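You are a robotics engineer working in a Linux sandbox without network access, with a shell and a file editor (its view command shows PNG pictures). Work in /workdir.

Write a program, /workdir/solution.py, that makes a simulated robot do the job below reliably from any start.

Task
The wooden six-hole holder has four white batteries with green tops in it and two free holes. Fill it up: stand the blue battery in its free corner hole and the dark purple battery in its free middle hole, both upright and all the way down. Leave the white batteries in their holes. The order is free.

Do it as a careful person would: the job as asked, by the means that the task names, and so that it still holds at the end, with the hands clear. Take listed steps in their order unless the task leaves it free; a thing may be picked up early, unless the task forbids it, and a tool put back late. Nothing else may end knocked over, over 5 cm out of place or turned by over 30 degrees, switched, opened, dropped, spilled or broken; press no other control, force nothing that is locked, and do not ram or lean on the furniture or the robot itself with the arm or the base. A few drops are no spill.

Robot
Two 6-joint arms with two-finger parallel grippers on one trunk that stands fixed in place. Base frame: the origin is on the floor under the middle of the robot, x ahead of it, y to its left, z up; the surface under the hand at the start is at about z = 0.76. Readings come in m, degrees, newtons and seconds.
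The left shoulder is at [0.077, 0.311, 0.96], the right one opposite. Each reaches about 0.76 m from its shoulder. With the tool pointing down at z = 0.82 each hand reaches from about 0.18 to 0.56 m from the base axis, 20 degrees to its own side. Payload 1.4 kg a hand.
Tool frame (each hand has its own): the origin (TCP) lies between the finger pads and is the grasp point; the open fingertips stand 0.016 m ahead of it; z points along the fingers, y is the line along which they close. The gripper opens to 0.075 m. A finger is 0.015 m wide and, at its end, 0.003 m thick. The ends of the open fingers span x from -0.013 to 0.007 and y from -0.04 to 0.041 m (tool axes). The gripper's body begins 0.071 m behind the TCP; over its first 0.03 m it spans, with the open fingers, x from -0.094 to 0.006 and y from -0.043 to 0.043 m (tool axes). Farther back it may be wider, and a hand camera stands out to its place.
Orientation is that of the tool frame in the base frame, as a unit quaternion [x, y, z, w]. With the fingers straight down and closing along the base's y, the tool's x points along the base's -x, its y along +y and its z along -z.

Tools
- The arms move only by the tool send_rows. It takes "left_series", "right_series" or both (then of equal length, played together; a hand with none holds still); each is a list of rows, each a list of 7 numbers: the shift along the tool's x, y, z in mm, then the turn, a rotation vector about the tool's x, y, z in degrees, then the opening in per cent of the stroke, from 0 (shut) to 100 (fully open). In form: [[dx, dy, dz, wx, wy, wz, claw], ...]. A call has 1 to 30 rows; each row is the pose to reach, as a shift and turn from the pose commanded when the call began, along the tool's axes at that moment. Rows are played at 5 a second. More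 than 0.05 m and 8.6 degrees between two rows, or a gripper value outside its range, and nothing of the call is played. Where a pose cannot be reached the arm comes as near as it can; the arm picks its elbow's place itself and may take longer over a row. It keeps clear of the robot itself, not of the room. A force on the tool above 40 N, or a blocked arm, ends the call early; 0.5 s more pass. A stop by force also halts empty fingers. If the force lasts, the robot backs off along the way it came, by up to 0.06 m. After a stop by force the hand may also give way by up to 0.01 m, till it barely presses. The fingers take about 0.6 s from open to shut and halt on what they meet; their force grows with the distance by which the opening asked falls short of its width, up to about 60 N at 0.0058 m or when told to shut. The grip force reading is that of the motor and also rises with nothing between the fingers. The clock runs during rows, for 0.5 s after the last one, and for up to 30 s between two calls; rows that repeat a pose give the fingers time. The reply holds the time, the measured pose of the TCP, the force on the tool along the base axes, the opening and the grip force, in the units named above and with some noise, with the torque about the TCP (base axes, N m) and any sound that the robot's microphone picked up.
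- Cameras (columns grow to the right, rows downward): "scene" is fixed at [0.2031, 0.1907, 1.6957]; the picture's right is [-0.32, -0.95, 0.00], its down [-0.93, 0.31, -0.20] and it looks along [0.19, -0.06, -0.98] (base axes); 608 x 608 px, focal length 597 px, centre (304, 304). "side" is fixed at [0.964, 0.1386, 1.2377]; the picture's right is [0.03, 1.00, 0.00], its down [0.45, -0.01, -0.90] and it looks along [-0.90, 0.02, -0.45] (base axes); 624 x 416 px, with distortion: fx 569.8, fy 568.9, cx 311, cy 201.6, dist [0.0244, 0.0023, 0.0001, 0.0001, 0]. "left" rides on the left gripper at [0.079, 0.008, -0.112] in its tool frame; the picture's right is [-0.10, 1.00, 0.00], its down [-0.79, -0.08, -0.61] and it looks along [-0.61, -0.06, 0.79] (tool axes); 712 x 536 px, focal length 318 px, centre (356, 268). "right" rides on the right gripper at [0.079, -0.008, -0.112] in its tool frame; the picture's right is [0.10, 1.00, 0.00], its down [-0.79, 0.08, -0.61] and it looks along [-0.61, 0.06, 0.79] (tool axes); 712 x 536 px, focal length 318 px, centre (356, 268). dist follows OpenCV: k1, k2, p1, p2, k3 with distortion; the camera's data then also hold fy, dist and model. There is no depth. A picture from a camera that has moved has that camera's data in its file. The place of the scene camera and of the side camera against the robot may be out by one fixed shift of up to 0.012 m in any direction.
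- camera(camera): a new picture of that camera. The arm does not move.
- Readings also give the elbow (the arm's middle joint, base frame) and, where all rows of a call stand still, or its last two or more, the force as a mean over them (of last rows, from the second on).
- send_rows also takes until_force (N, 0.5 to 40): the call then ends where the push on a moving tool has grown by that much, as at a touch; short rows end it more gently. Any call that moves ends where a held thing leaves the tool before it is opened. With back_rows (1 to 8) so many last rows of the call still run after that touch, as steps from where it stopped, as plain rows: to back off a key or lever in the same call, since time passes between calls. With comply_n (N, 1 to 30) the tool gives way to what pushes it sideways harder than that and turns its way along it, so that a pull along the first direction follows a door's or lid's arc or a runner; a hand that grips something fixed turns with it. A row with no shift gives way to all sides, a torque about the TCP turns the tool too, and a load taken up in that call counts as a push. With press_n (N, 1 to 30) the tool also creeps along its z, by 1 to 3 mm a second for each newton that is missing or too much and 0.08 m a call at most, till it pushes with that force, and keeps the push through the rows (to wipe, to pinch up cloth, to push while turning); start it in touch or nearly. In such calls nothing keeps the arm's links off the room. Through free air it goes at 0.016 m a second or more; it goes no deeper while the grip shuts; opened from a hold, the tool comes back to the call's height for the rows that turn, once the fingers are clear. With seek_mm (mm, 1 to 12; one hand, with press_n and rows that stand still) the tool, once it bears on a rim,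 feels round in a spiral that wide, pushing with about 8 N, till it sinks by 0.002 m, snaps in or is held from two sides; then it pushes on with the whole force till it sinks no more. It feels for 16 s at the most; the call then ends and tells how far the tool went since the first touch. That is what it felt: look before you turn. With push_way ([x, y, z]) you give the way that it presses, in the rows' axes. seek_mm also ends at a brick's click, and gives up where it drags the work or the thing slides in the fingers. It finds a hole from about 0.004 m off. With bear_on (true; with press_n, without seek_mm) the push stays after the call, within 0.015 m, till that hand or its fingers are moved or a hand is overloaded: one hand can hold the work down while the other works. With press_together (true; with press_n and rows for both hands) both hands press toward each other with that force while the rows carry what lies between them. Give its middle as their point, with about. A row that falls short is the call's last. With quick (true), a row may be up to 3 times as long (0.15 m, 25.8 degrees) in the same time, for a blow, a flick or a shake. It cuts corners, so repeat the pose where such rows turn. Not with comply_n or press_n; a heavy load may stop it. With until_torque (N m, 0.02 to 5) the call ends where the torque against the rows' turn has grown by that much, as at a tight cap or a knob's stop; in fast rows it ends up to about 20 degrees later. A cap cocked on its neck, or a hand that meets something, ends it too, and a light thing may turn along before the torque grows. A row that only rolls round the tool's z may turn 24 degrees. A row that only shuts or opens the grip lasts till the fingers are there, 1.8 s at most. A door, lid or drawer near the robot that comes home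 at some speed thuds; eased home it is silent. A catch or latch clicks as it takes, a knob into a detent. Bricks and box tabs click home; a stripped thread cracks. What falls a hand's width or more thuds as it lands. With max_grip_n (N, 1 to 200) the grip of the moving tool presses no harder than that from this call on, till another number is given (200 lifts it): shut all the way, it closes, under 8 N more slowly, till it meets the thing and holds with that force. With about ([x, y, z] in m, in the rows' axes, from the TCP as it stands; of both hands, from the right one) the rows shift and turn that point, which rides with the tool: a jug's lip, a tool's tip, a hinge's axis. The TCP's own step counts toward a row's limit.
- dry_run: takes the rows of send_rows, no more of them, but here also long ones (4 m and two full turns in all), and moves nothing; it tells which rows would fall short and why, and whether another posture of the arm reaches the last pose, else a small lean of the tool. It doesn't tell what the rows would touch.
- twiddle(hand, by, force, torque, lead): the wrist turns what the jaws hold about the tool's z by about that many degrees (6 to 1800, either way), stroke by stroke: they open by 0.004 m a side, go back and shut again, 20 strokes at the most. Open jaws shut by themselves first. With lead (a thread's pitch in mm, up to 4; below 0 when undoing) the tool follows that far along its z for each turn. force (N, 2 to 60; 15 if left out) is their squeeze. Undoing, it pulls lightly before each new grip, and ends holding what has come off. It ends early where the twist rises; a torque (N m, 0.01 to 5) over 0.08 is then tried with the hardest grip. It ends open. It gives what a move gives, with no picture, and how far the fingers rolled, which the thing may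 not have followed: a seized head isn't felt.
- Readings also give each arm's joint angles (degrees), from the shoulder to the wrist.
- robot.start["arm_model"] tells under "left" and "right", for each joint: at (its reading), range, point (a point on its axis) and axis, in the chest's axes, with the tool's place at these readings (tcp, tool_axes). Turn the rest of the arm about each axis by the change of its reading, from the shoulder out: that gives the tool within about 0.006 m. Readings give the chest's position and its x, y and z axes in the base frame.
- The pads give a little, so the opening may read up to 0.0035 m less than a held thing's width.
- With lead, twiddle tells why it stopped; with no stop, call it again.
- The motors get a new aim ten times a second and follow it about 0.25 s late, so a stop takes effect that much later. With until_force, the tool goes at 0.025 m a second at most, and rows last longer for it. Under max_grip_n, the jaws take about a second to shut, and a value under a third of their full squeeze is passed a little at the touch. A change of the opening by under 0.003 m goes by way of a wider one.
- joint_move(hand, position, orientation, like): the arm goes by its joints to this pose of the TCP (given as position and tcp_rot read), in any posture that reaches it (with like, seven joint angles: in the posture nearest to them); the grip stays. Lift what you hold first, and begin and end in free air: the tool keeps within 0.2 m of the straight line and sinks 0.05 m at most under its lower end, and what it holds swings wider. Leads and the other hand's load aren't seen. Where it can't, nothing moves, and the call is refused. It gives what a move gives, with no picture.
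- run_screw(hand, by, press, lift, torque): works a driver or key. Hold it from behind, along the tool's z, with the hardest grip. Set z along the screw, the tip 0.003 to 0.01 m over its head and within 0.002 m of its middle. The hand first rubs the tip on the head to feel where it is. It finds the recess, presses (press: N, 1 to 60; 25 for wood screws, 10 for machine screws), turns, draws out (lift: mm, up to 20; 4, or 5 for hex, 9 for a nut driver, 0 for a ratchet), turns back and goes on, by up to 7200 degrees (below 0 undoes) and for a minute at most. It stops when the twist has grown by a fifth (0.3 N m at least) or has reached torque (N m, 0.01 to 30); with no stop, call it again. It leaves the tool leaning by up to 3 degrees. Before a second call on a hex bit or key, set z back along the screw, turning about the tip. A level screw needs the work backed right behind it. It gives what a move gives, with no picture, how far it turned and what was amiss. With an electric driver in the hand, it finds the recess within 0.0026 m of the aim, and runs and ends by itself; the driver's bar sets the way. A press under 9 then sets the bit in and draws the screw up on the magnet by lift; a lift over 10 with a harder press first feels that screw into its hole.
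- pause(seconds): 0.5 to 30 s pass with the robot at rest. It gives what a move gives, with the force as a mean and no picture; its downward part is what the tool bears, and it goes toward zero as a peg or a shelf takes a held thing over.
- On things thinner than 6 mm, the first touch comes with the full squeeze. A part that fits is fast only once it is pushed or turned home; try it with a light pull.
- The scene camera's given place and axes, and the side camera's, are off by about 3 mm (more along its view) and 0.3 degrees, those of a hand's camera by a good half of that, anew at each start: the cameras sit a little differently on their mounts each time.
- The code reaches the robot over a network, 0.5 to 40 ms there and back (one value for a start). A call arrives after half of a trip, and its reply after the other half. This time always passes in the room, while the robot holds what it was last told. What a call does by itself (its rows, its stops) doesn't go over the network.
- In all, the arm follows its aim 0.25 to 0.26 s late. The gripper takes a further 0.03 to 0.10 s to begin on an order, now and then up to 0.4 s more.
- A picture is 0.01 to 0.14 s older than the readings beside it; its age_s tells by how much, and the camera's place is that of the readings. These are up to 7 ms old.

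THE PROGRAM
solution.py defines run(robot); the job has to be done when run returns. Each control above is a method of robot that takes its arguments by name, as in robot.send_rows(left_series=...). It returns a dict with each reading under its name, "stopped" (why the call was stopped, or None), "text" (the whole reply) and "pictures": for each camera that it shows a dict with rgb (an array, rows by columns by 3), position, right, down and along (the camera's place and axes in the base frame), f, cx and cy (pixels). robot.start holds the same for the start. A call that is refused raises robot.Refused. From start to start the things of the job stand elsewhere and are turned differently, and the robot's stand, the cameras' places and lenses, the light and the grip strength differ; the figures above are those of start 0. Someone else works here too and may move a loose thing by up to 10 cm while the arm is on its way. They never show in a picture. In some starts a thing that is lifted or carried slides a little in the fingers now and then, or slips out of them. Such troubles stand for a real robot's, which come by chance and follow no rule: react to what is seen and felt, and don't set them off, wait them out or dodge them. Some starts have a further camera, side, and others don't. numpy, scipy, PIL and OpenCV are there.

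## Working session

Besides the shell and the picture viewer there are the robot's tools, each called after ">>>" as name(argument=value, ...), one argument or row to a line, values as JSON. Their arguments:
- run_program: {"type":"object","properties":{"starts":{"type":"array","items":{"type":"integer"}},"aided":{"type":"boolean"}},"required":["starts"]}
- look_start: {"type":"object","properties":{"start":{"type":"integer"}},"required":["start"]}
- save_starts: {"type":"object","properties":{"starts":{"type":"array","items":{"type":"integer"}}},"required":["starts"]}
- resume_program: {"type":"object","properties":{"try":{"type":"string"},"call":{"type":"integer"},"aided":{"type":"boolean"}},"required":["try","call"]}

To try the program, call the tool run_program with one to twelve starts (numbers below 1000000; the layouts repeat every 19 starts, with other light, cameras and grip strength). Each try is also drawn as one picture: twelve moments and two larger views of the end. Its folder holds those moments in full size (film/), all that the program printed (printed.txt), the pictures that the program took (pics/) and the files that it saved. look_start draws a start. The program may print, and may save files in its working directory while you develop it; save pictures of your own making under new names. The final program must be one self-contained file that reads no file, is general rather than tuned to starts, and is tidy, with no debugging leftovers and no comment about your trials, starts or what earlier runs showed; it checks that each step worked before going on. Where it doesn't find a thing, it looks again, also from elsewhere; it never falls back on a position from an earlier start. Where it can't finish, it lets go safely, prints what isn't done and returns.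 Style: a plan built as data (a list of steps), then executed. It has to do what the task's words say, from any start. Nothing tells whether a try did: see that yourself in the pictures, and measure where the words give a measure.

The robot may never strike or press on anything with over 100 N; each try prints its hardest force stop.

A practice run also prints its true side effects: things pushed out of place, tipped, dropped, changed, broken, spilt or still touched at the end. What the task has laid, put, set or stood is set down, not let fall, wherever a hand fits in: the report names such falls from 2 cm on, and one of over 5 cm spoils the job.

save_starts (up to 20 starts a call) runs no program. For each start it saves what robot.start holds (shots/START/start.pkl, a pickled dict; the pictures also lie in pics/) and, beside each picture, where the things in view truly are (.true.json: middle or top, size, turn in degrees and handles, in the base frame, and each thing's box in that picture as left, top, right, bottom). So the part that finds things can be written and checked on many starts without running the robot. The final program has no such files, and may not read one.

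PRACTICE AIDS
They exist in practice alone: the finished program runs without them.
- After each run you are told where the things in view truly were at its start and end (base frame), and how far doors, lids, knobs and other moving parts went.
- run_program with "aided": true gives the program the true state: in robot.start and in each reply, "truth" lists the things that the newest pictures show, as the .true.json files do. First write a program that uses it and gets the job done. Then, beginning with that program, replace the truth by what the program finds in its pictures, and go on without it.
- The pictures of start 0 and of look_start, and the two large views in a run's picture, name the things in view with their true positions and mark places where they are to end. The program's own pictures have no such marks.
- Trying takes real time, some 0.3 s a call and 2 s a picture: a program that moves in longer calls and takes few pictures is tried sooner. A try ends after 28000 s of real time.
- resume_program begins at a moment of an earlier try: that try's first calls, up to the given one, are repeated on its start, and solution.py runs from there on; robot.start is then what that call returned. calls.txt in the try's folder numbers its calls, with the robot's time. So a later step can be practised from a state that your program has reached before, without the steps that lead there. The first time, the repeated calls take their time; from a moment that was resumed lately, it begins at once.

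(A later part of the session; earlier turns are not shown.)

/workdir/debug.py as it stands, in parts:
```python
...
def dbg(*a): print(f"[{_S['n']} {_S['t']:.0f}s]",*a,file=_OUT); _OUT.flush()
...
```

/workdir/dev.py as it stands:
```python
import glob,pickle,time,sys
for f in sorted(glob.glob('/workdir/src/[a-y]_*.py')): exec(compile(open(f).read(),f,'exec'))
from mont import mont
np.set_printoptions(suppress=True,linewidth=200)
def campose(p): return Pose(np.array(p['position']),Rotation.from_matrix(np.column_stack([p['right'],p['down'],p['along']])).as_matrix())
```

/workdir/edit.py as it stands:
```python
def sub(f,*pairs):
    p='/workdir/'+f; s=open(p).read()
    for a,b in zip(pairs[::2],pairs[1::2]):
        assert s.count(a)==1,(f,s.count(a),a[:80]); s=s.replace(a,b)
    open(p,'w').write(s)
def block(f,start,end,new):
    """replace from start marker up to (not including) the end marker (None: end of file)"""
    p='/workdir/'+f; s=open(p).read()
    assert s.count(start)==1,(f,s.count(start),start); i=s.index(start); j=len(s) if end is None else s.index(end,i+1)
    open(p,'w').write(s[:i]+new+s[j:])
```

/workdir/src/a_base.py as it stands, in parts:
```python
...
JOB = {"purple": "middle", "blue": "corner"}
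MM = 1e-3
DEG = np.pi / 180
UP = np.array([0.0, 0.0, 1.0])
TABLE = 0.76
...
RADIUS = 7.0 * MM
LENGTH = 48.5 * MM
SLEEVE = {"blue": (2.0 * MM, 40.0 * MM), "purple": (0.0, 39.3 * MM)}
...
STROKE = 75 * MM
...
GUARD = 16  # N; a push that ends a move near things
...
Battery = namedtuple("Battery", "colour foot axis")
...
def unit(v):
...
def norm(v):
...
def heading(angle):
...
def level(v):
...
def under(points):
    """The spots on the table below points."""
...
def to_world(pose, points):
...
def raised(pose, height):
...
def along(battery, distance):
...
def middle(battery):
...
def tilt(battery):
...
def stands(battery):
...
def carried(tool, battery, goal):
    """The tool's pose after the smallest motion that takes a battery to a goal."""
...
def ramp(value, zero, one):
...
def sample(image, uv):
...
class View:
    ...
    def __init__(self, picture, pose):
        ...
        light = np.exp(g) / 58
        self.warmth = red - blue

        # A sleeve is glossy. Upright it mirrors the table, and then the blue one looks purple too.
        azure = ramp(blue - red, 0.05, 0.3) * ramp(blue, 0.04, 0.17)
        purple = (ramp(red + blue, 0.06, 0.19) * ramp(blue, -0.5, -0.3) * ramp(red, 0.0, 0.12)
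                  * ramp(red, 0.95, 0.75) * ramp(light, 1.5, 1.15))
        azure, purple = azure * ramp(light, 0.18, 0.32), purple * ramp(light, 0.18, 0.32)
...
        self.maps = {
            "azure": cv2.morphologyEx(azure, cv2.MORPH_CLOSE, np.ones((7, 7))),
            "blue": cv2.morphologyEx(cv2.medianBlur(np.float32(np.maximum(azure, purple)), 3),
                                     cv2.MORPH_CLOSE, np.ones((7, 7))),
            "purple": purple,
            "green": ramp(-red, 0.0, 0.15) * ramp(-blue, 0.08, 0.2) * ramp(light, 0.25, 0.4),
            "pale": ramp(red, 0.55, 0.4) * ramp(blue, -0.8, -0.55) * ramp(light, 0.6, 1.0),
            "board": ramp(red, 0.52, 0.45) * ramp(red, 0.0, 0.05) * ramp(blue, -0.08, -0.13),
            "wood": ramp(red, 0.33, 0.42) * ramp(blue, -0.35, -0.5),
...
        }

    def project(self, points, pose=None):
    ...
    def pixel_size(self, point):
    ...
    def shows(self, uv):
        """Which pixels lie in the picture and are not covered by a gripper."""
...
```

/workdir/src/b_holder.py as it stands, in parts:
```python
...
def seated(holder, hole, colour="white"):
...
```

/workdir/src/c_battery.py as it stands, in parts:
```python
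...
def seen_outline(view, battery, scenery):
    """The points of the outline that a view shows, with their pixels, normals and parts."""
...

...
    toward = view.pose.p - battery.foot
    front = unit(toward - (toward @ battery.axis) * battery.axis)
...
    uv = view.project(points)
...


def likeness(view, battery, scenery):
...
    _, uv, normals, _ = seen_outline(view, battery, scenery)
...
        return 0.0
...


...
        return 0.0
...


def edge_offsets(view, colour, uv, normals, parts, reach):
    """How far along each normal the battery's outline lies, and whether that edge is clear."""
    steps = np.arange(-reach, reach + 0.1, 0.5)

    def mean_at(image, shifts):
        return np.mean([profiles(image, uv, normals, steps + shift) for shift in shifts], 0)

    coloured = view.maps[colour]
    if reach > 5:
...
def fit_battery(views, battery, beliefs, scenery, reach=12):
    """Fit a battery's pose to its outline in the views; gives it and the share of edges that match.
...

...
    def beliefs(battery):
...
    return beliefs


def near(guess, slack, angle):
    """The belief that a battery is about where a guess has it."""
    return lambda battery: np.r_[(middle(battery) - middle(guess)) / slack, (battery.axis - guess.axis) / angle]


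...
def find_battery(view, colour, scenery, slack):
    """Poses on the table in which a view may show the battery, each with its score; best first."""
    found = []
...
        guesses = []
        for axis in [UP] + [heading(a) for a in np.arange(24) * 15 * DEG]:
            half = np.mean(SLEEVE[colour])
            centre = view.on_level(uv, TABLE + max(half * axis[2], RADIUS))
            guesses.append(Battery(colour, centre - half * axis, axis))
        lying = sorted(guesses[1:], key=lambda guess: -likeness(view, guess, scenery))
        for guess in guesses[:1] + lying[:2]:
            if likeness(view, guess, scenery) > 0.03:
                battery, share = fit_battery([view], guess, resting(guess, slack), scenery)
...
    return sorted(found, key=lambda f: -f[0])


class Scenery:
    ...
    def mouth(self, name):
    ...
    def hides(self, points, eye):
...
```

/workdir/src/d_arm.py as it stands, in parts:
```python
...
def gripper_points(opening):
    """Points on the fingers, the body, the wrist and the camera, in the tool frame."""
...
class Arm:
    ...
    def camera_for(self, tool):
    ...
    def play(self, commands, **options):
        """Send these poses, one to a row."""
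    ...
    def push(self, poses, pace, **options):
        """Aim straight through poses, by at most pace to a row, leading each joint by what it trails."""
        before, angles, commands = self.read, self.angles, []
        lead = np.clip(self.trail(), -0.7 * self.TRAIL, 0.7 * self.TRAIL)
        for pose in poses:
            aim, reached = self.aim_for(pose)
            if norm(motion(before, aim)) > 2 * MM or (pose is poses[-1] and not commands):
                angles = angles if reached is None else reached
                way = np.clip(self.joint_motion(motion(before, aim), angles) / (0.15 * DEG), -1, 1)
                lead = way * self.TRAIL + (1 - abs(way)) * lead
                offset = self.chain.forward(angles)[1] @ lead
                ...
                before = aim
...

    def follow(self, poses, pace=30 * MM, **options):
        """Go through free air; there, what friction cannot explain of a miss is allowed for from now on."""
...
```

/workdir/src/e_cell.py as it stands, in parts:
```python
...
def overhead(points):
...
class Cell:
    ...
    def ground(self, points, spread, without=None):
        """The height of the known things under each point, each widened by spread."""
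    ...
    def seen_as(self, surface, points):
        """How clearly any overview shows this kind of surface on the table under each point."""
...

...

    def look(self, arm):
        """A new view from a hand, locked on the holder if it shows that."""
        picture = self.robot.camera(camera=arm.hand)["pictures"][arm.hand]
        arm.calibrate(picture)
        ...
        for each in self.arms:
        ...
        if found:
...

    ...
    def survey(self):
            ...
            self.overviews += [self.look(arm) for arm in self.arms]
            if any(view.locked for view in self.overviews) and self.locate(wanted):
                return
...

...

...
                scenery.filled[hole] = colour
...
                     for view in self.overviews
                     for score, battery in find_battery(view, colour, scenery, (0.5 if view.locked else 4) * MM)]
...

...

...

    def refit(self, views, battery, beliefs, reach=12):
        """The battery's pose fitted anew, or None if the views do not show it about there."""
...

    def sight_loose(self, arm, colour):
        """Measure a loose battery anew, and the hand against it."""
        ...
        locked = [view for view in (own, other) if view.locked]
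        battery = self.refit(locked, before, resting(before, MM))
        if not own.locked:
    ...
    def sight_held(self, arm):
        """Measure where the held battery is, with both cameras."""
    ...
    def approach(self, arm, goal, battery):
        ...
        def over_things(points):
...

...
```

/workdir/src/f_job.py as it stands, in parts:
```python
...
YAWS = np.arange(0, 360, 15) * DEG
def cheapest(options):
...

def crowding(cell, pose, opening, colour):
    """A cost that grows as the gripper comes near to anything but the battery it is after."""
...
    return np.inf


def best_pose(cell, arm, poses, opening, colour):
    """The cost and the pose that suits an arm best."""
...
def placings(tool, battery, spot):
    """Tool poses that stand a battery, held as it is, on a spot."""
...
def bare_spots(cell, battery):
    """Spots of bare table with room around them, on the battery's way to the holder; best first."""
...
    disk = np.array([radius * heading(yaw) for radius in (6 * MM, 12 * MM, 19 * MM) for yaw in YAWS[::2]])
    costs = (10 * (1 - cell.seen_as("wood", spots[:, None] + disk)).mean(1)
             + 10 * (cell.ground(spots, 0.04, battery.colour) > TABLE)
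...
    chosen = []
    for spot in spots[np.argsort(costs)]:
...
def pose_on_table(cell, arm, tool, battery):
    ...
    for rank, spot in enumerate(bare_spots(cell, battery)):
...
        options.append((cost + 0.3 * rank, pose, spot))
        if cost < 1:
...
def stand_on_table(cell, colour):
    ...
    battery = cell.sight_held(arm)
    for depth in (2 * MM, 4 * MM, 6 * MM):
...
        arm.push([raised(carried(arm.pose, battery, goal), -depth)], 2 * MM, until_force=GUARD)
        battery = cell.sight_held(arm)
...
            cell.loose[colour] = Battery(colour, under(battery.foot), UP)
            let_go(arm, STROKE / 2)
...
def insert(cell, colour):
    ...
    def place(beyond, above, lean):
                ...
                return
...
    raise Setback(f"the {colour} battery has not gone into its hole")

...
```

View /workdir/v/m.png

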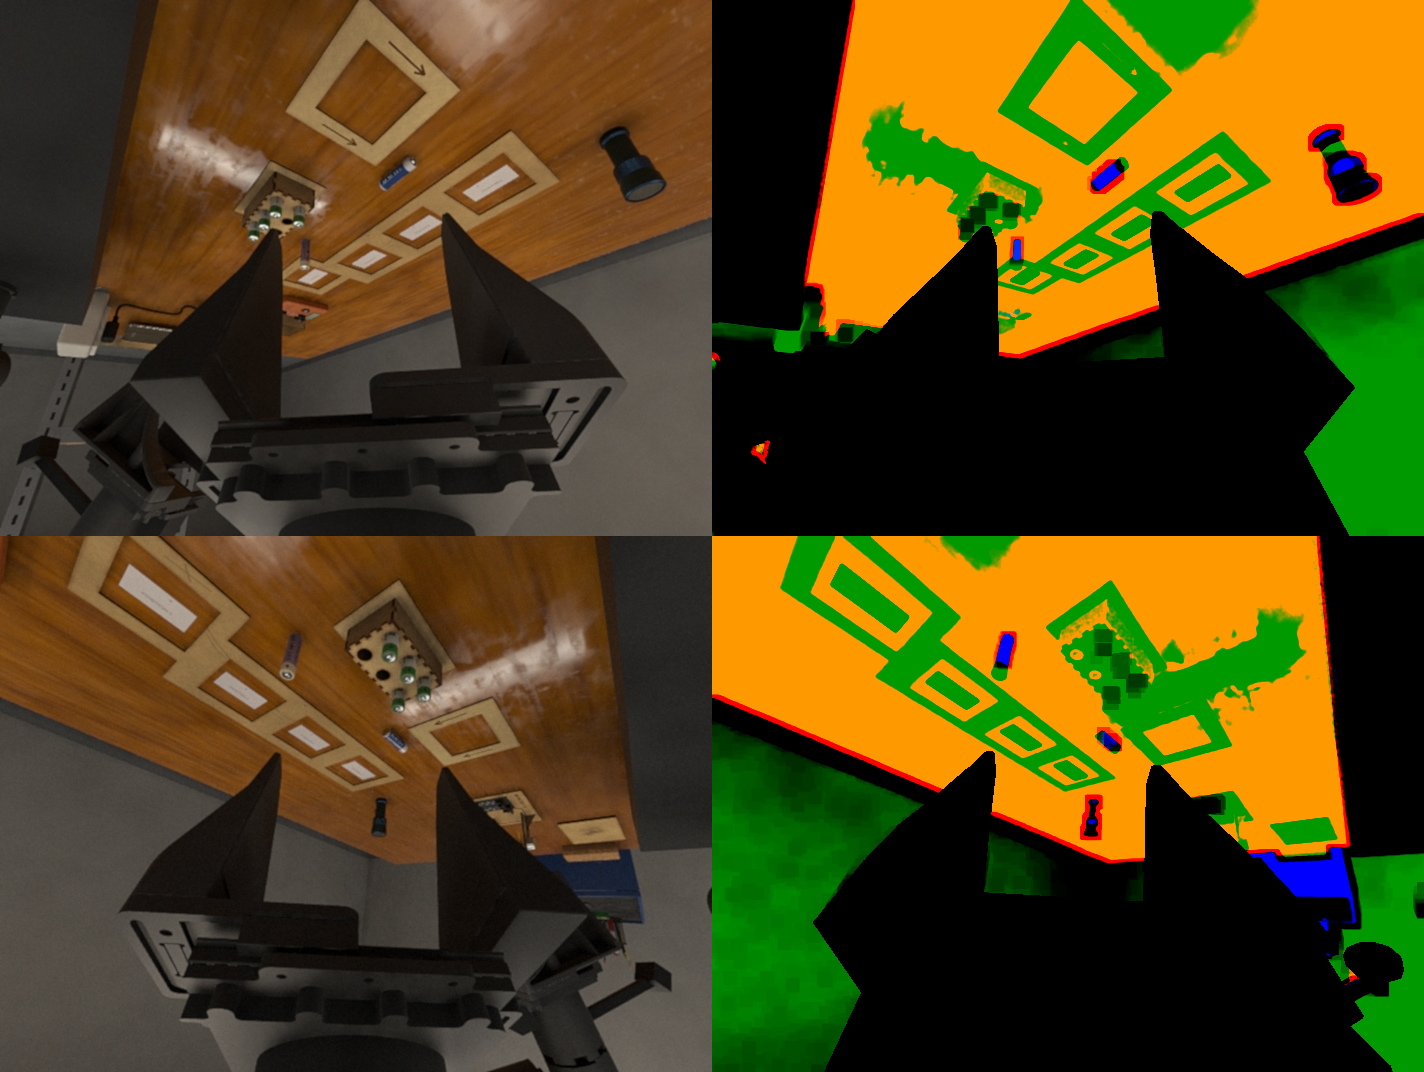

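```bash
cd /workdir && python - <<'EOF'
from edit import *
block('src/a_base.py','            "flat":','        }\n','''            "clutter": cv2.dilate(cv2.erode(cv2.morphologyEx(drab, cv2.MORPH_CLOSE, np.ones((5, 5))),
                                            np.ones((15, 15))), np.ones((45, 45))),
''')
sub('src/a_base.py','        self.maps = {\n','        drab = ramp(red - blue, 0.5, 0.35) * ramp(light, 1.3, 1.0)\n        self.maps = {\n')

block('src/c_battery.py','def surface_colour','def edge_offsets','''def seen_surface(view, battery, start, end, scenery):
    """Up to 100 pixels on the part of a stretch of a battery that a view shows."""
    toward = view.pose.p - battery.foot
    front = unit(toward - (toward @ battery.axis) * battery.axis)
    ring = [np.cos(a) * front + np.sin(a) * np.cross(battery.axis, front) for a in np.linspace(-0.9, 0.9, 10)]
    points = along(battery, np.linspace(start + 2 * MM, end - 2 * MM, 10))[:, None] + RADIUS * np.array(ring)
    points = points.reshape(-1, 3)
    uv = view.project(points)
    return uv[view.shows(uv) & ~scenery.hides(points, view.pose.p)]


def likeness(view, battery, scenery):
    """How well a view shows a battery in this pose, from 0 to about 1."""
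    _, uv, normals, _ = seen_outline(view, battery, scenery)
    sleeve = seen_surface(view, battery, *SLEEVE[battery.colour], scenery)
    if len(uv) < 12 or len(sleeve) < 12:
        return 0.0
    band = seen_surface(view, battery, SLEEVE[battery.colour][1], LENGTH, scenery)
    paleness = sample(view.maps["pale"], band).mean() if len(band) > 20 else 0.5
    coloured, gap = view.maps[battery.colour], 1.5 + 1.5 * MM / view.pixel_size(battery.foot)
    contrast = sample(coloured, sleeve).mean() - 2 * sample(coloured, uv + gap * normals).mean()
    return max(contrast, 0.0) * (0.5 + 0.5 * paleness)


def evidence(view, battery, scenery):
    """The likeness, lowered where the sleeve has rather the other battery's hue."""
    sleeve = seen_surface(view, battery, *SLEEVE[battery.colour], scenery)
    if len(sleeve) == 0:
        return 0.0
    warmth = np.percentile(sample(view.warmth, sleeve), 15) - (0.2 if stands(battery) else -0.15)
    blueness = ramp(warmth, 0.12, -0.12)
    return likeness(view, battery, scenery) * (1 - 0.6 * abs(blueness - (battery.colour == "blue")))


''')
block('src/c_battery.py','def on_table','def near','''def resting(guess, slack):
    """The belief that a battery has the height and the tilt of a guess, within slack in height."""
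    def beliefs(battery):
        lean = (battery.axis - guess.axis) * ((1, 1, 0) if stands(guess) else (0, 0, 0.6))
        return np.r_[(middle(battery) - middle(guess))[2], 0.1 * lean] / slack
    return beliefs


''')
sub('src/c_battery.py','on_table(guess is guesses[0], slack)','resting(guess, slack)',
    '    for uv in spots(view, colour):\n','    for uv in spots(view, "purple") + spots(view, "azure") * (colour == "blue"):\n',
    'found.append((likeness(view, battery, scenery) * np.sqrt(share), battery))','found.append((evidence(view, battery, scenery) * np.sqrt(share), battery))',
    'with their likeness; best first','each with its score; best first')

sub('src/d_arm.py','        self.play(commands, **options)\n','        self.play(commands + commands[-1:] * 2, **options)\n')

block('src/e_cell.py','    def look(self','    def look(self, arm):\n'[:0]+'        """A new view','''    def cluttered(self, points):
        """Which points may hang over some bulky thing that has no part in the job."""
        return (self.seen_as("clutter", points) > 0.5) & (norm(level(points - self.scenery.holder.p)) > 0.13)

    def look(self, arm):
''')
sub('src/e_cell.py','and all([self.locate(c, self.overviews) for c in wanted]):','and self.locate(wanted):')
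block('src/e_cell.py','    def locate(self','    def sight_loose','''    def locate(self, colours):
        """Note where the overviews show these batteries, in their holes or loose; tells if they show all."""
        scenery, locked = self.scenery, [view for view in self.overviews if view.locked]
        candidates = []
        for colour in colours:
            hole = scenery.holes[JOB[colour]]
            scenery.filled.pop(hole, None)
            if sum(likeness(view, seated(scenery.holder, hole, colour), scenery) for view in locked) > 0.35:
                scenery.filled[hole] = colour
        for colour in set(colours) - set(scenery.filled.values()):
            found = [(score + sum(evidence(other, battery, scenery) for other in locked if other is not view), battery)
                     for view in self.overviews
                     for score, battery in find_battery(view, colour, scenery, (0.5 if view.locked else 4) * MM)]
            candidates.append(found + [(0.25, None)])

        def merit(choice):
            places = [middle(battery) for _, battery in choice if battery is not None]
            clash = any(norm(a - b) < 1.5 * RADIUS for a, b in itertools.combinations(places, 2))
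            return 0 if clash else sum(score for score, _ in choice)

        chosen = [battery for _, battery in max(itertools.product(*candidates), key=merit) if battery is not None]
        self.loose = {b.colour: self.refit(locked, b, resting(b, MM)) or b for b in chosen}
        return len(chosen) == len(candidates)

    def refit(self, views, battery, beliefs, reach=12):
        """The battery's pose fitted anew, or None if the views do not show it about there."""
        battery, share = fit_battery(views, battery, beliefs, self.scenery, reach)
        shown = share > 0.2 and any(likeness(view, battery, self.scenery) > 0.15 for view in views)
        return battery if shown else None

''')
sub('src/e_cell.py','on_table(stands(before), MM)','resting(before, MM)',
 'return self.ground(points, 15 * MM) + 20 * MM','return np.where(self.cluttered(points), overhead(points), self.ground(points, 15 * MM) + 20 * MM)')

block('src/f_job.py','    local = gripper_points(opening)\n','def best_pose','''    points, size = to_world(pose, gripper_points(opening)), norm(gripper_points(opening))
    for room, cost in ((1, 0.0), (0.6, 0.3), (0.35, 0.8), (0.15, 2.0)):
        if (points[:, 2] + MM - 0.05 * size > cell.ground(points, room * (3 * MM + 0.2 * size), colour)).all():
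            low = points[:, 2] < TABLE + 0.09
            return cost + min(0.3 * (low & cell.cluttered(points)).sum(), 4)
    return np.inf


''')
block('src/f_job.py','    steps = np.arange(-0.15','    chosen = []','''    steps = np.arange(-0.18, 0.181, 0.015)
    here, holder = under(middle(battery)), under(cell.scenery.holder.p)
    spots = here + np.array(list(itertools.product(steps, steps, [0])))
    disk = np.array([radius * heading(yaw) for radius in (6 * MM, 12 * MM, 19 * MM) for yaw in YAWS[::2]])
    costs = (10 * (1 - cell.seen_as("wood", spots[:, None] + disk)).mean(1)
             + 10 * (cell.ground(spots, 0.04, battery.colour) > TABLE)
             + 4 * norm(spots - here) + 8 * np.maximum(norm(spots - holder), 0.11))
''')
sub('src/f_job.py','''        cost, pose = best_pose(cell, arm, placings(tool, battery, spot), STROKE / 2, battery.colour)
''','''        poses = [pose for pose in placings(tool, battery, spot)
                 if cell.ground(np.linspace(spot, arm.camera_for(pose).p, 15), 10 * MM, battery.colour).max()
                 < TABLE + RADIUS]
        cost, pose = best_pose(cell, arm, poses, STROKE / 2, battery.colour)
''','''    return min(options, key=lambda option: option[0])''','''    return min(options, key=lambda option: option[0], default=(np.inf, None))''')
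block('src/f_job.py','    for depth in (2 * MM','            cell.loose[colour] = Battery','''    for depth in (2 * MM, 4 * MM, 6 * MM):
        goal, before = Battery(colour, under(battery.foot), UP), battery.foot[2] - TABLE
        arm.push([raised(carried(arm.pose, battery, goal), -depth)], 2 * MM, until_force=GUARD)
        battery = cell.sight_held(arm)
        gap = battery.foot[2] - TABLE
        if (gap < MM or before - MM < gap < 4 * MM) and tilt(battery) < 5 * DEG:
''')
sub('src/f_job.py','''        arm.follow([raised(arm.pose, mouth[2] + 20 * MM - arm.battery().foot[2])], 5 * MM)
''','''        arm.follow([raised(arm.pose, mouth[2] + 10 * MM - arm.battery().foot[2]), place(0, 22, 0)[0]], 5 * MM)
''')
EOF
sed -n '/def seen_as/,/def lock/p' src/e_cell.py | head -16; ./build.sh; cat > ds.py <<'EOF'
"""digest of runs: python ds.py 012 [pattern]"""
import sys,glob,re
pat=sys.argv[2] if len(sys.argv)>2 else 'SETBACK|Trace|Error|END|STEP'
for f in sorted(glob.glob(f'runs/{sys.argv[1]}*/dbg.txt'),key=lambda f:[int(x) for x in re.findall(r'\d+',f)]):
    out=[]
    for l in open(f):
        if re.search(pat,l):
            l=re.sub(r' +',' ',l.strip()); l=re.sub(r'^\[(\d+) \d+s\] STEP (\w)\w+ (\w)\w+',r'\1\2\3',l); out.append(l[:170])
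    print(f.split('/')[1],(' ' if len(sys.argv)<3 else '\n  ').join(['']+out))
EOF
```

```text
    def seen_as(self, surface, points):
        """How clearly any overview shows this kind of surface on the table under each point."""
        pixels = [(view, view.project(under(points))) for view in self.overviews if view.locked]
        return np.max([sample(view.maps[surface], uv) * view.shows(uv) for view, uv in pixels], 0)

    def cluttered(self, points):
        """Which points may hang over some bulky thing that has no part in the job."""
        return (self.seen_as("clutter", points) > 0.5) & (norm(level(points - self.scenery.holder.p)) > 0.13)

    def look(self, arm):
        """A new view from a hand, locked on the holder if it shows that."""
        picture = self.robot.camera(camera=arm.hand)["pictures"][arm.hand]
        arm.calibrate(picture)
        view = View(picture, arm.camera_for(arm.pose))
        for each in self.arms:
            cover_gripper(view, each.pose, each.width, 2)
1490 solution.py
```

>>> run_program(
  starts=[1,2,3,6],
  aided=true,
)

```text
start 1: the program ran to its end; ended at 153 s after 104 calls; force stops 0; side effects: none; picture: runs/012_start1/film.png
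truly, at the start (base frame, m): zinc carbon battery middle [0.41, 0.075, 0.767], turned -180.0 degrees; wooden battery holder front left hole top [0.338, -0.085, 0.763], turned 90.0 degrees; alkaline battery middle [0.404, -0.121, 0.785], turned -148.0 degrees; wooden battery holder front middle hole top [0.338, -0.055, 0.763], turned 90.0 degrees; square wooden frame middle [0.326, 0.123, 0.761], turned 90.0 degrees; rechargeable battery middle [0.308, -0.085, 0.788], turned 90.0 degrees; rechargeable battery middle [0.308, -0.055, 0.788], turned 90.0 degrees; rechargeable battery middle [0.308, -0.025, 0.788], turned 90.0 degrees; rechargeable battery middle [0.338, -0.025, 0.788], turned 90.0 degrees; wooden battery holder middle [0.323, -0.055, 0.775], turned 90.0 degrees; paper label middle [0.523, 0.128, 0.76], turned 90.0 degrees; fourth label right end middle [0.523, 0.151, 0.76], turned to -0.0 degrees (shut -150.0, open 150.0); fourth label left end middle [0.523, 0.106, 0.76], turned to -0.0 degrees (shut -150.0, open 150.0); motor rig first spring contact middle [0.396, 0.342, 0.775], slid to -0.0 (shut 0.0, open 0.004); torch head middle [0.56, 0.25, 0.821], turned 90.0 degrees; first label right end middle [0.483, -0.204, 0.76], turned to -0.0 degrees (shut -150.0, open 150.0)
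truly, at the end (base frame, m): zinc carbon battery middle [0.336, -0.084, 0.788], turned -24.0 degrees; wooden battery holder front left hole top [0.337, -0.084, 0.763], turned 90.0 degrees; alkaline battery middle [0.336, -0.054, 0.788], turned -163.0 degrees; wooden battery holder front middle hole top [0.337, -0.054, 0.763], turned 90.0 degrees; rechargeable battery middle [0.307, -0.084, 0.788], turned 90.0 degrees; rechargeable battery middle [0.307, -0.054, 0.788], turned 90.0 degrees; rechargeable battery middle [0.337, -0.024, 0.788], turned 89.0 degrees; rechargeable battery middle [0.307, -0.024, 0.788], turned 89.0 degrees; wooden battery holder middle [0.322, -0.054, 0.775], turned 90.0 degrees; square wooden frame middle [0.326, 0.123, 0.761], turned 90.0 degrees; long wooden template middle [0.504, -0.05, 0.761], turned 90.0 degrees; paper label middle [0.523, 0.128, 0.76], turned 90.0 degrees; fourth label left end middle [0.523, 0.106, 0.76], turned to -0.0 degrees (shut -150.0, open 150.0); fourth label right end middle [0.523, 0.151, 0.76], turned to -0.0 degrees (shut -150.0, open 150.0); second label right end middle [0.526, -0.088, 0.76], turned to -0.0 degrees (shut -150.0, open 150.0); first label right end middle [0.483, -0.204, 0.76], turned to -0.0 degrees (shut -150.0, open 150.0)
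truly, parts that move: fourth label right end turns from -150 (shut) to 150 (open) degrees: -0 at the start, -0 to -0 on the way, -0 at the end; fourth label left end turns from -150 (shut) to 150 (open) degrees: -0 at the start, -0 to -0 on the way, -0 at the end; motor rig first spring contact slides from 0 (shut) to 4 (open) mm: -0 at the start, -0 to -0 on the way, -0 at the end; first label right end turns from -150 (shut) to 150 (open) degrees: -0 at the start, -0 to -0 on the way, -0 at the end; motor rig second spring contact slides from 0 (shut) to 4 (open) mm: -0 at the start, -0 to -0 on the way, -0 at the end; propeller turns from 0 (shut) to 360 (open) degrees: -0 at the start, -0 to -0 on the way, -0 at the end; first label left end turns from -150 (shut) to 150 (open) degrees: -0 at the start, -0 to -0 on the way, -0 at the end; third label right end turns from -150 (shut) to 150 (open) degrees: -0 at the start, -0 to -0 on the way, -0 at the end

start 2: the program ran to its end; ended at 201 s after 121 calls; force stops 0; side effects: none; picture: runs/012_start2/film.png
truly, at the start (base frame, m): zinc carbon battery middle [0.41, 0.075, 0.767], turned -180.0 degrees; wooden battery holder front left hole top [0.338, -0.085, 0.763], turned 90.0 degrees; alkaline battery middle [0.406, -0.063, 0.785], turned -121.0 degrees; wooden battery holder front middle hole top [0.338, -0.055, 0.763], turned 90.0 degrees; propeller middle [0.342, 0.44, 0.826], turned to -0.0 degrees (shut 0.0, open 360.0); motor switch middle [0.395, 0.434, 0.795], turned to -0.0 degrees (shut 0.0, open 34.0); motor test rig middle [0.36, 0.4, 0.801], turned 90.0 degrees; motor rig second spring contact middle [0.344, 0.372, 0.775], slid to -0.0 (shut 0.0, open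 0.004); wooden panel middle [0.23, 0.59, 0.763], turned 93.0 degrees; rechargeable battery middle [0.308, -0.085, 0.788], turned 90.0 degrees; motor rig first spring contact middle [0.396, 0.342, 0.775], slid to -0.0 (shut 0.0, open 0.004); rechargeable battery middle [0.308, -0.055, 0.788], turned 90.0 degrees; rechargeable battery middle [0.308, -0.025, 0.788], turned 90.0 degrees; wooden battery holder middle [0.323, -0.055, 0.775], turned 90.0 degrees; rechargeable battery middle [0.338, -0.025, 0.788], turned 90.0 degrees; small wooden box middle [0.43, 0.64, 0.776], turned 90.0 degrees
truly, at the end (base frame, m): zinc carbon battery middle [0.336, -0.087, 0.788], turned 3.0 degrees; wooden battery holder front left hole top [0.336, -0.087, 0.763], turned 89.0 degrees; alkaline battery middle [0.338, -0.057, 0.788], turned -90.0 degrees; wooden battery holder front middle hole top [0.337, -0.057, 0.763], turned 89.0 degrees; rechargeable battery middle [0.306, -0.086, 0.788], turned 89.0 degrees; rechargeable battery middle [0.307, -0.056, 0.788], turned 89.0 degrees; rechargeable battery middle [0.338, -0.026, 0.788], turned 89.0 degrees; rechargeable battery middle [0.308, -0.026, 0.788], turned 89.0 degrees; wooden battery holder middle [0.322, -0.056, 0.775], turned 89.0 degrees; square wooden frame middle [0.326, 0.123, 0.761], turned 90.0 degrees; first label right end middle [0.483, -0.203, 0.76], turned to -0.0 degrees (shut -150.0, open 150.0); fourth label left end middle [0.523, 0.106, 0.76], turned to -0.0 degrees (shut -150.0, open 150.0); paper label middle [0.523, 0.128, 0.76], turned 90.0 degrees; paper label middle [0.483, -0.226, 0.76], turned 90.0 degrees; fourth label right end middle [0.523, 0.151, 0.76], turned to -0.0 degrees (shut -150.0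, open 150.0); third label right end middle [0.526, 0.033, 0.76], turned to -0.0 degrees (shut -150.0, open 150.0)
truly, parts that move: propeller turns from 0 (shut) to 360 (open) degrees: -0 at the start, -0 to -0 on the way, -0 at the end; motor switch turns from 0 (shut) to 34 (open) degrees: -0 at the start, -0 to -0 on the way, -0 at the end; motor rig second spring contact slides from 0 (shut) to 4 (open) mm: -0 at the start, -0 to -0 on the way, -0 at the end; motor rig first spring contact slides from 0 (shut) to 4 (open) mm: -0 at the start, -0 to -0 on the way, -0 at the end; first label right end turns from -150 (shut) to 150 (open) degrees: -0 at the start, -0 to -0 on the way, -0 at the end; first label left end turns from -150 (shut) to 150 (open) degrees: -0 at the start, -0 to -0 on the way, -0 at the end; second label left end turns from -150 (shut) to 150 (open) degrees: -0 at the start, -0 to -0 on the way, -0 at the end; fourth label left end turns from -150 (shut) to 150 (open) degrees: -0 at the start, -0 to -0 on the way, -0 at the end
Setback: the blue battery is not where it was.

start 3: the program ran to its end; ended at 173 s after 120 calls; force stops 0; side effects: none; picture: runs/012_start3/film.png
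truly, at the start (base frame, m): zinc carbon battery middle [0.41, 0.075, 0.767], turned -180.0 degrees; wooden battery holder front left hole top [0.338, -0.085, 0.763], turned 90.0 degrees; alkaline battery middle [0.428, -0.154, 0.785], turned 150.0 degrees; wooden battery holder front middle hole top [0.338, -0.055, 0.763], turned 90.0 degrees; propeller middle [0.342, 0.44, 0.826], turned to -0.0 degrees (shut 0.0, open 360.0); first label left end middle [0.483, -0.248, 0.76], turned to -0.0 degrees (shut -150.0, open 150.0); motor switch middle [0.395, 0.433, 0.795], turned to -0.0 degrees (shut 0.0, open 34.0); paper label middle [0.483, -0.226, 0.76], turned 90.0 degrees; first label right end middle [0.483, -0.204, 0.76], turned to -0.0 degrees (shut -150.0, open 150.0); motor rig second spring contact middle [0.344, 0.372, 0.775], slid to -0.0 (shut 0.0, open 0.004); motor test rig middle [0.36, 0.4, 0.801], turned 90.0 degrees; rechargeable battery middle [0.308, -0.085, 0.788], turned 90.0 degrees; charger fourth spring contact middle [0.422, -0.455, 0.793], slid to -0.0 (shut 0.0, open 0.004); tester button middle [0.539, -0.345, 0.781], slid to -0.0 (shut 0.0, open 0.002); motor rig first spring contact middle [0.396, 0.342, 0.775], slid to -0.0 (shut 0.0, open 0.004); charger start button middle [0.456, -0.455, 0.787], slid to -0.0 (shut 0.0, open 0.002)
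truly, at the end (base frame, m): zinc carbon battery middle [0.337, -0.084, 0.788], turned -3.0 degrees; wooden battery holder front left hole top [0.337, -0.084, 0.763], turned 90.0 degrees; alkaline battery middle [0.337, -0.054, 0.788], turned 151.0 degrees; wooden battery holder front middle hole top [0.337, -0.054, 0.763], turned 90.0 degrees; rechargeable battery middle [0.307, -0.084, 0.788], turned 90.0 degrees; rechargeable battery middle [0.307, -0.054, 0.788], turned 90.0 degrees; square wooden frame middle [0.326, 0.123, 0.761], turned 90.0 degrees; rechargeable battery middle [0.307, -0.024, 0.788], turned 90.0 degrees; wooden battery holder middle [0.322, -0.054, 0.775], turned 90.0 degrees; rechargeable battery middle [0.337, -0.024, 0.788], turned 90.0 degrees; first label right end middle [0.483, -0.204, 0.76], turned to -0.0 degrees (shut -150.0, open 150.0); motor rig second spring contact middle [0.344, 0.372, 0.775], slid to -0.0 (shut 0.0, open 0.004); paper label middle [0.483, -0.226, 0.76], turned 90.0 degrees; first label left end middle [0.483, -0.248, 0.76], turned to -0.0 degrees (shut -150.0, open 150.0); second label left end middle [0.526, -0.132, 0.76], turned to -0.0 degrees (shut -150.0, open 150.0); paper label middle [0.526, -0.11, 0.76], turned 90.0 degrees
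truly, parts that move: propeller turns from 0 (shut) to 360 (open) degrees: -0 at the start, -0 to -0 on the way, -0 at the end; first label left end turns from -150 (shut) to 150 (open) degrees: -0 at the start, -0 to -0 on the way, -0 at the end; motor switch turns from 0 (shut) to 34 (open) degrees: -0 at the start, -0 to -0 on the way, -0 at the end; first label right end turns from -150 (shut) to 150 (open) degrees: -0 at the start, -0 to -0 on the way, -0 at the end; motor rig second spring contact slides from 0 (shut) to 4 (open) mm: -0 at the start, -0 to -0 on the way, -0 at the end; charger fourth spring contact slides from 0 (shut) to 4 (open) mm: -0 at the start, -0 to -0 on the way, -0 at the end; tester button slides from 0 (shut) to 2 (open) mm: -0 at the start, -0 to -0 on the way, -0 at the end; motor rig first spring contact slides from 0 (shut) to 4 (open) mm: -0 at the start, -0 to -0 on the way, -0 at the end
Setback: the blue battery has shifted in the fingers.

start 6: the program ran to its end; ended at 143 s after 100 calls; force stops 0; side effects: none; picture: runs/012_start6/film.png
truly, at the start (base frame, m): zinc carbon battery middle [0.41, 0.075, 0.767], turned -180.0 degrees; wooden battery holder front left hole top [0.338, -0.085, 0.763], turned 90.0 degrees; alkaline battery middle [0.32, -0.144, 0.785], turned -24.0 degrees; wooden battery holder front middle hole top [0.338, -0.055, 0.763], turned 90.0 degrees; square wooden frame middle [0.326, 0.123, 0.761], turned 90.0 degrees; rechargeable battery middle [0.308, -0.025, 0.788], turned 90.0 degrees; rechargeable battery middle [0.338, -0.025, 0.788], turned 90.0 degrees; rechargeable battery middle [0.308, -0.085, 0.788], turned 90.0 degrees; rechargeable battery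 middle [0.308, -0.055, 0.788], turned 90.0 degrees; wooden battery holder middle [0.323, -0.055, 0.775], turned 90.0 degrees; first label right end middle [0.483, -0.204, 0.76], turned to -0.0 degrees (shut -150.0, open 150.0); paper label middle [0.483, -0.226, 0.76], turned 90.0 degrees; first label left end middle [0.483, -0.248, 0.76], turned to -0.0 degrees (shut -150.0, open 150.0); second label left end middle [0.526, -0.132, 0.76], turned to -0.0 degrees (shut -150.0, open 150.0); paper label middle [0.526, -0.11, 0.76], turned 90.0 degrees; second label right end middle [0.526, -0.088, 0.76], turned to -0.0 degrees (shut -150.0, open 150.0)
truly, at the end (base frame, m): zinc carbon battery middle [0.337, -0.083, 0.788], turned -11.0 degrees; wooden battery holder front left hole top [0.337, -0.084, 0.763], turned 90.0 degrees; alkaline battery middle [0.337, -0.053, 0.788], turned -38.0 degrees; wooden battery holder front middle hole top [0.337, -0.054, 0.763], turned 90.0 degrees; rechargeable battery middle [0.307, -0.084, 0.788], turned 90.0 degrees; square wooden frame middle [0.326, 0.123, 0.761], turned 90.0 degrees; rechargeable battery middle [0.307, -0.054, 0.788], turned 90.0 degrees; rechargeable battery middle [0.307, -0.023, 0.788], turned 89.0 degrees; wooden battery holder middle [0.322, -0.054, 0.775], turned 90.0 degrees; rechargeable battery middle [0.337, -0.024, 0.788], turned 89.0 degrees; first label right end middle [0.483, -0.204, 0.76], turned to -0.0 degrees (shut -150.0, open 150.0); paper label middle [0.483, -0.226, 0.76], turned 90.0 degrees; first label left end middle [0.483, -0.248, 0.76], turned to -0.0 degrees (shut -150.0, open 150.0); fourth label right end middle [0.523, 0.151, 0.76], turned to -0.0 degrees (shut -150.0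, open 150.0); paper label middle [0.523, 0.128, 0.76], turned 90.0 degrees; fourth label left end middle [0.523, 0.106, 0.76], turned to -0.0 degrees (shut -150.0, open 150.0)
truly, parts that move: first label right end turns from -150 (shut) to 150 (open) degrees: -0 at the start, -0 to -0 on the way, -0 at the end; first label left end turns from -150 (shut) to 150 (open) degrees: -0 at the start, -0 to -0 on the way, -0 at the end; second label left end turns from -150 (shut) to 150 (open) degrees: -0 at the start, -0 to -0 on the way, -0 at the end; second label right end turns from -150 (shut) to 150 (open) degrees: -0 at the start, -0 to -0 on the way, -0 at the end; fourth label left end turns from -150 (shut) to 150 (open) degrees: -0 at the start, -0 to -0 on the way, -0 at the end; third label right end turns from -150 (shut) to 150 (open) degrees: -0 at the start, -0 to -0 on the way, -0 at the end; fourth label right end turns from -150 (shut) to 150 (open) degrees: -0 at the start, -0 to -0 on the way, -0 at the end; third label left end turns from -150 (shut) to 150 (open) degrees: -0 at the start, -0 to -0 on the way, -0 at the end
```

```bash
cd /workdir && git add -A src >/dev/null; git -c user.name=a -c user.email=a@b commit -qm "blue works"; python ds.py 012; python ds.py 012_start2 'sight|SETBACK|SURVEY|grip|watcher' | sed -n 10,40p;  python ds.py 012_start3 'sight|SETBACK|SURVEY|grip|watcher' | sed -n 14,40p
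```

```text
012_start1  4pp 18ip 33pb 48sb 65pb 78ib [104 153s] END cpu 15.060190763
012_start2  4pp 17ip 35pb [40 69s] SETBACK the blue battery is not where it was 45pb 64sb 81pb 96ib [121 201s] END cpu 17.235792982
012_start3  4pp 18ip 36pb 53sb [67 98s] SETBACK the blue battery has shifted in the fingers 70sb 86pb 98ib [120 173s] END cpu 17.445855604
012_start6  4pp 17ip 35pb 48sb 65pb 77ib [100 143s] END cpu 14.727154653
  [35 54s] grip left [375.5 135.9 777.1] yaw 266 lean 31 0.0375 cpu 0.3
  [36 57s] watcher [ 382.3 -128.7 930.1] yaw 187 lean 4 cam-spot [ -58. -295.9 273.9] goal [375.5 135.9 827.1] yaw 266 lean 31 cpu 0.5
  [40 69s] SETBACK the blue battery is not where it was
  [45 82s] SURVEY (array([333.3, -40.3, 790. ]), np.float64(1.8), {1: 'purple'}) ['blue foot [383.8 -13.5 767.1] axis [ 1.3 57.3 0.1] ERR [-0.4 0.2 0.1] truetilt 90']
  [45 82s] grip left [384.7 27.5 777.2] yaw 269 lean 31 0.0375 cpu 0.3
  [46 89s] watcher [ 269.5 -112.3 908.5] yaw 305 lean -14 cam-spot [ -59. -210.3 231.3] goal [384.7 27.5 827.2] yaw 269 lean 31 cpu 0.5
  [50 98s] sight blue foot [385.2 -13.4 766.9] axis [-0.4 57.3 0.7] ERR [0.3 0.3 0.2] truetilt 90
  [55 103s] sight blue foot [384.9 -13.5 766.8] axis [ 0.2 57.3 1.1] ERR [0.2 0.2 0.3] truetilt 90
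  [60 107s] sight blue foot [384.8 -13.5 766.6] axis [ 0.4 57.3 1.4] ERR [0.2 0.2 0.2] truetilt 90
  [65 114s] watcher [ 287.1 -127.5 918.6] yaw 305 lean -15 cam-spot [ -72.4 -194.9 223.7] goal [417. -9.9 826.1] yaw 89 lean -59 cpu 0.5
  [69 124s] sight blue foot [416.9 -14.2 780.1] axis [-0. -2. 57.3] ERR [-0.7 -0.4 0.1] truetilt 2 held [29.9 0.4 28.6] [-49.6 -0. -28.6]
  [72 126s] sight blue foot [415.7 -19.5 773.5] axis [-0.2 -0.8 57.3] ERR [-0.1 -0.1 -0.5] truetilt 0 held [29.9 0.2 28.9] [-50. 0.1 -27.9]
  [75 128s] sight blue foot [414.8 -22.3 764.2] axis [ 0.2 0.5 57.3] ERR [ 0.1 -0.3 0.2] truetilt 1 held [29.7 0. 29.3] [-49.6 0.2 -28.7]
  [78 130s] sight blue foot [415.7 -22.8 760.7] axis [-0.5 0.5 57.3] ERR [-0.4 -0.8 0.7] truetilt 1 held [29.9 0. 29. ] [-49.5 -0.2 -28.8]
  [81 135s] grip right [415.7 -22.8 808.5] yaw 165 lean 0 0.0375 cpu 2.3
  [82 142s] watcher [ 342. 113.6 1041.5] yaw 100 lean -25 cam-spot [-86.4 256.2 325.2] goal [415.7 -22.8 858.5] yaw 165 lean 0 cpu 0.4
  [86 151s] sight blue foot [416.6 -23.2 759.7] axis [ 0.1 -0. 57.3] ERR [-0.2 0.5 -0.3] truetilt 0
  [90 155s] sight blue foot [416.6 -23.1 759.8] axis [ 0.1 -0.1 57.3] ERR [-0.2 0.5 -0.2] truetilt 0
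  [94 158s] sight blue foot [416.5 -23.1 759.9] axis [ 0.2 -0.2 57.3] ERR [-0.3 0.5 -0.1] truetilt 0
  [97 164s] watcher [244.2 70.6 986.8] yaw 54 lean -15 cam-spot [-47. 230.5 238. ] goal [349. -70.3 859.8] yaw 195 lean -0 cpu 0.4
  [100 167s] sight blue foot [348.8 -68.8 810.4] axis [-0. -0.2 57.3] ERR [ 0.5 -1. -0.6] truetilt 1 held [-0.8 0.3 45.7] [ 0.3 -0.4 -57.3]
  [121 201s] SURVEY (array([333.3, -40.3, 790. ]), np.float64(1.8), {1: 'purple', 0: 'blue'}) []
  [49 74s] sight blue foot [405. 46.4 767.1] axis [ 2.1 57.3 0.6] ERR [0.3 0.6 0.3] truetilt 90
  [54 81s] watcher [ 247.5 -134. 954.9] yaw 305 lean -15 cam-spot [ -66.8 -264.2 259.2] goal [374.7 51.3 826. ] yaw 73 lean -59 cpu 0.6
  [58 92s] sight blue foot [369.6 44.7 779. ] axis [ 0.3 -1.4 57.3] ERR [ 0. 0. -0.] truetilt 2 held [31.7 0.5 29.1] [-48.9 -0.9 -29.8]
  [61 94s] sight blue foot [368.4 42.9 770.8] axis [ 1. -0.8 57.3] ERR [ 0.2 0.4 -0.2] truetilt 2 held [31.5 0.7 29.3] [-49. -0.6 -29.7]
  [64 96s] sight blue foot [374. 38.8 766.1] axis [-0.5 -0.6 57.3] ERR [ 0.3 -0.3 0.1] truetilt 0 held [31.3 0.8 29. ] [-49.3 -0.4 -29.1]
  [67 98s] SETBACK the blue battery has shifted in the fingers
  [70 103s] SURVEY (array([314.1, -56.1, 790. ]), np.float64(-2.0), {1: 'purple'}) []
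  [71 110s] watcher [ 270. -120. 917.] yaw 305 lean -14 cam-spot [ -77.6 -213.1 223.2] goal [406.8 13.1 826.7] yaw 73 lean -59 cpu 0.5
  [74 112s] sight blue foot [402.8 4.4 784.6] axis [ 0.9 0.4 57.3] ERR [-0.1 0.8 -0.4] truetilt 1 held [32.2 -0. 28.5] [-49.5 0.2 -28.8]
  [77 114s] sight blue foot [404. 4.3 774. ] axis [ 0.5 0.4 57.3] ERR [-0.1 0.7 -0. ] truetilt 1 held [32.5 -0.4 28.2] [-49.6 0.4 -28.7]
  [80 116s] sight blue foot [404.4 2.9 762.9] axis [-0.2 0.3 57.3] ERR [ 0.1 0.3 -0.1] truetilt 1 held [32. 0.4 28.4] [-49.5 0. -28.9]
  [83 118s] sight blue foot [404.9 1.1 760.2] axis [ 0.3 1.2 57.3] ERR [ 0.9 -0.1 0.2] truetilt 1 held [31.9 0. 28.6] [-49.2 -0.2 -29.4]
  [86 123s] grip left [404.9 1.1 808.5] yaw 135 lean -15 0.0375 cpu 2.3
  [87 127s] watcher [ 270.5 -121.8 920.4] yaw 305 lean -15 cam-spot [ -77.9 -212.2 226.3] goal [404.9 1.1 858.5] yaw 135 lean -15 cpu 0.5
  [90 132s] sight blue foot [404.4 1. 759.9] axis [ 0.2 0. 57.3] ERR [ 0.3 0.2 -0.1] truetilt 0
  [93 135s] sight blue foot [404.3 0.9 760. ] axis [ 0. -0.1 57.3] ERR [ 0.2 0.1 -0. ] truetilt 0
  [96 137s] sight blue foot [404.4 0.8 759.9] axis [-0.2 0.3 57.3] ERR [ 0.2 0.1 -0.1] truetilt 0
  [99 146s] watcher [ 344. -262.9 924.7] yaw 189 lean -0 cam-spot [ -53.9 -248.2 184.5] goal [328.3 -86.7 858.4] yaw 135 lean -15 cpu 0.4
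  [102 148s] sight blue foot [326.1 -86.6 807.6] axis [-0.7 0.4 57.3] ERR [ 0.7 0. -0.4] truetilt 0 held [11.3 -0.2 45.2] [-14. -0.4 -55.6]
  [120 173s] SURVEY (array([314.1, -56.1, 790. ]), np.float64(-2.0), {1: 'purple', 0: 'blue'}) []bash: git: command not found
bash: git: command not found
```

View /workdir/runs/012_start2/film.png

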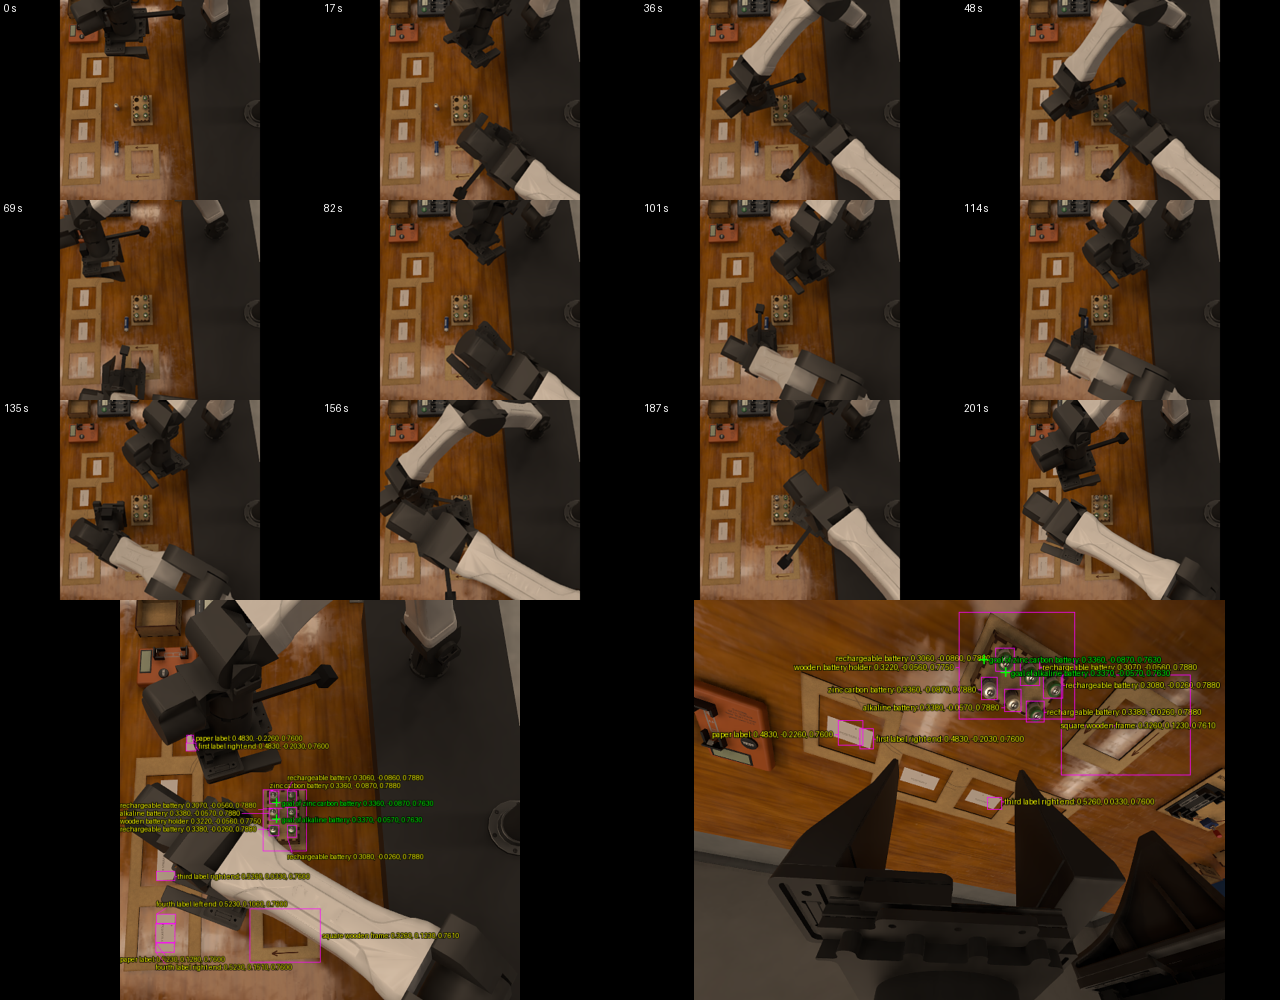

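```bash
cd /workdir && mkdir -p bak && cp -r src bak/src_012 && python ov.py 012_start3 63 64 66 67 82 83
```

```text
(no output)
```

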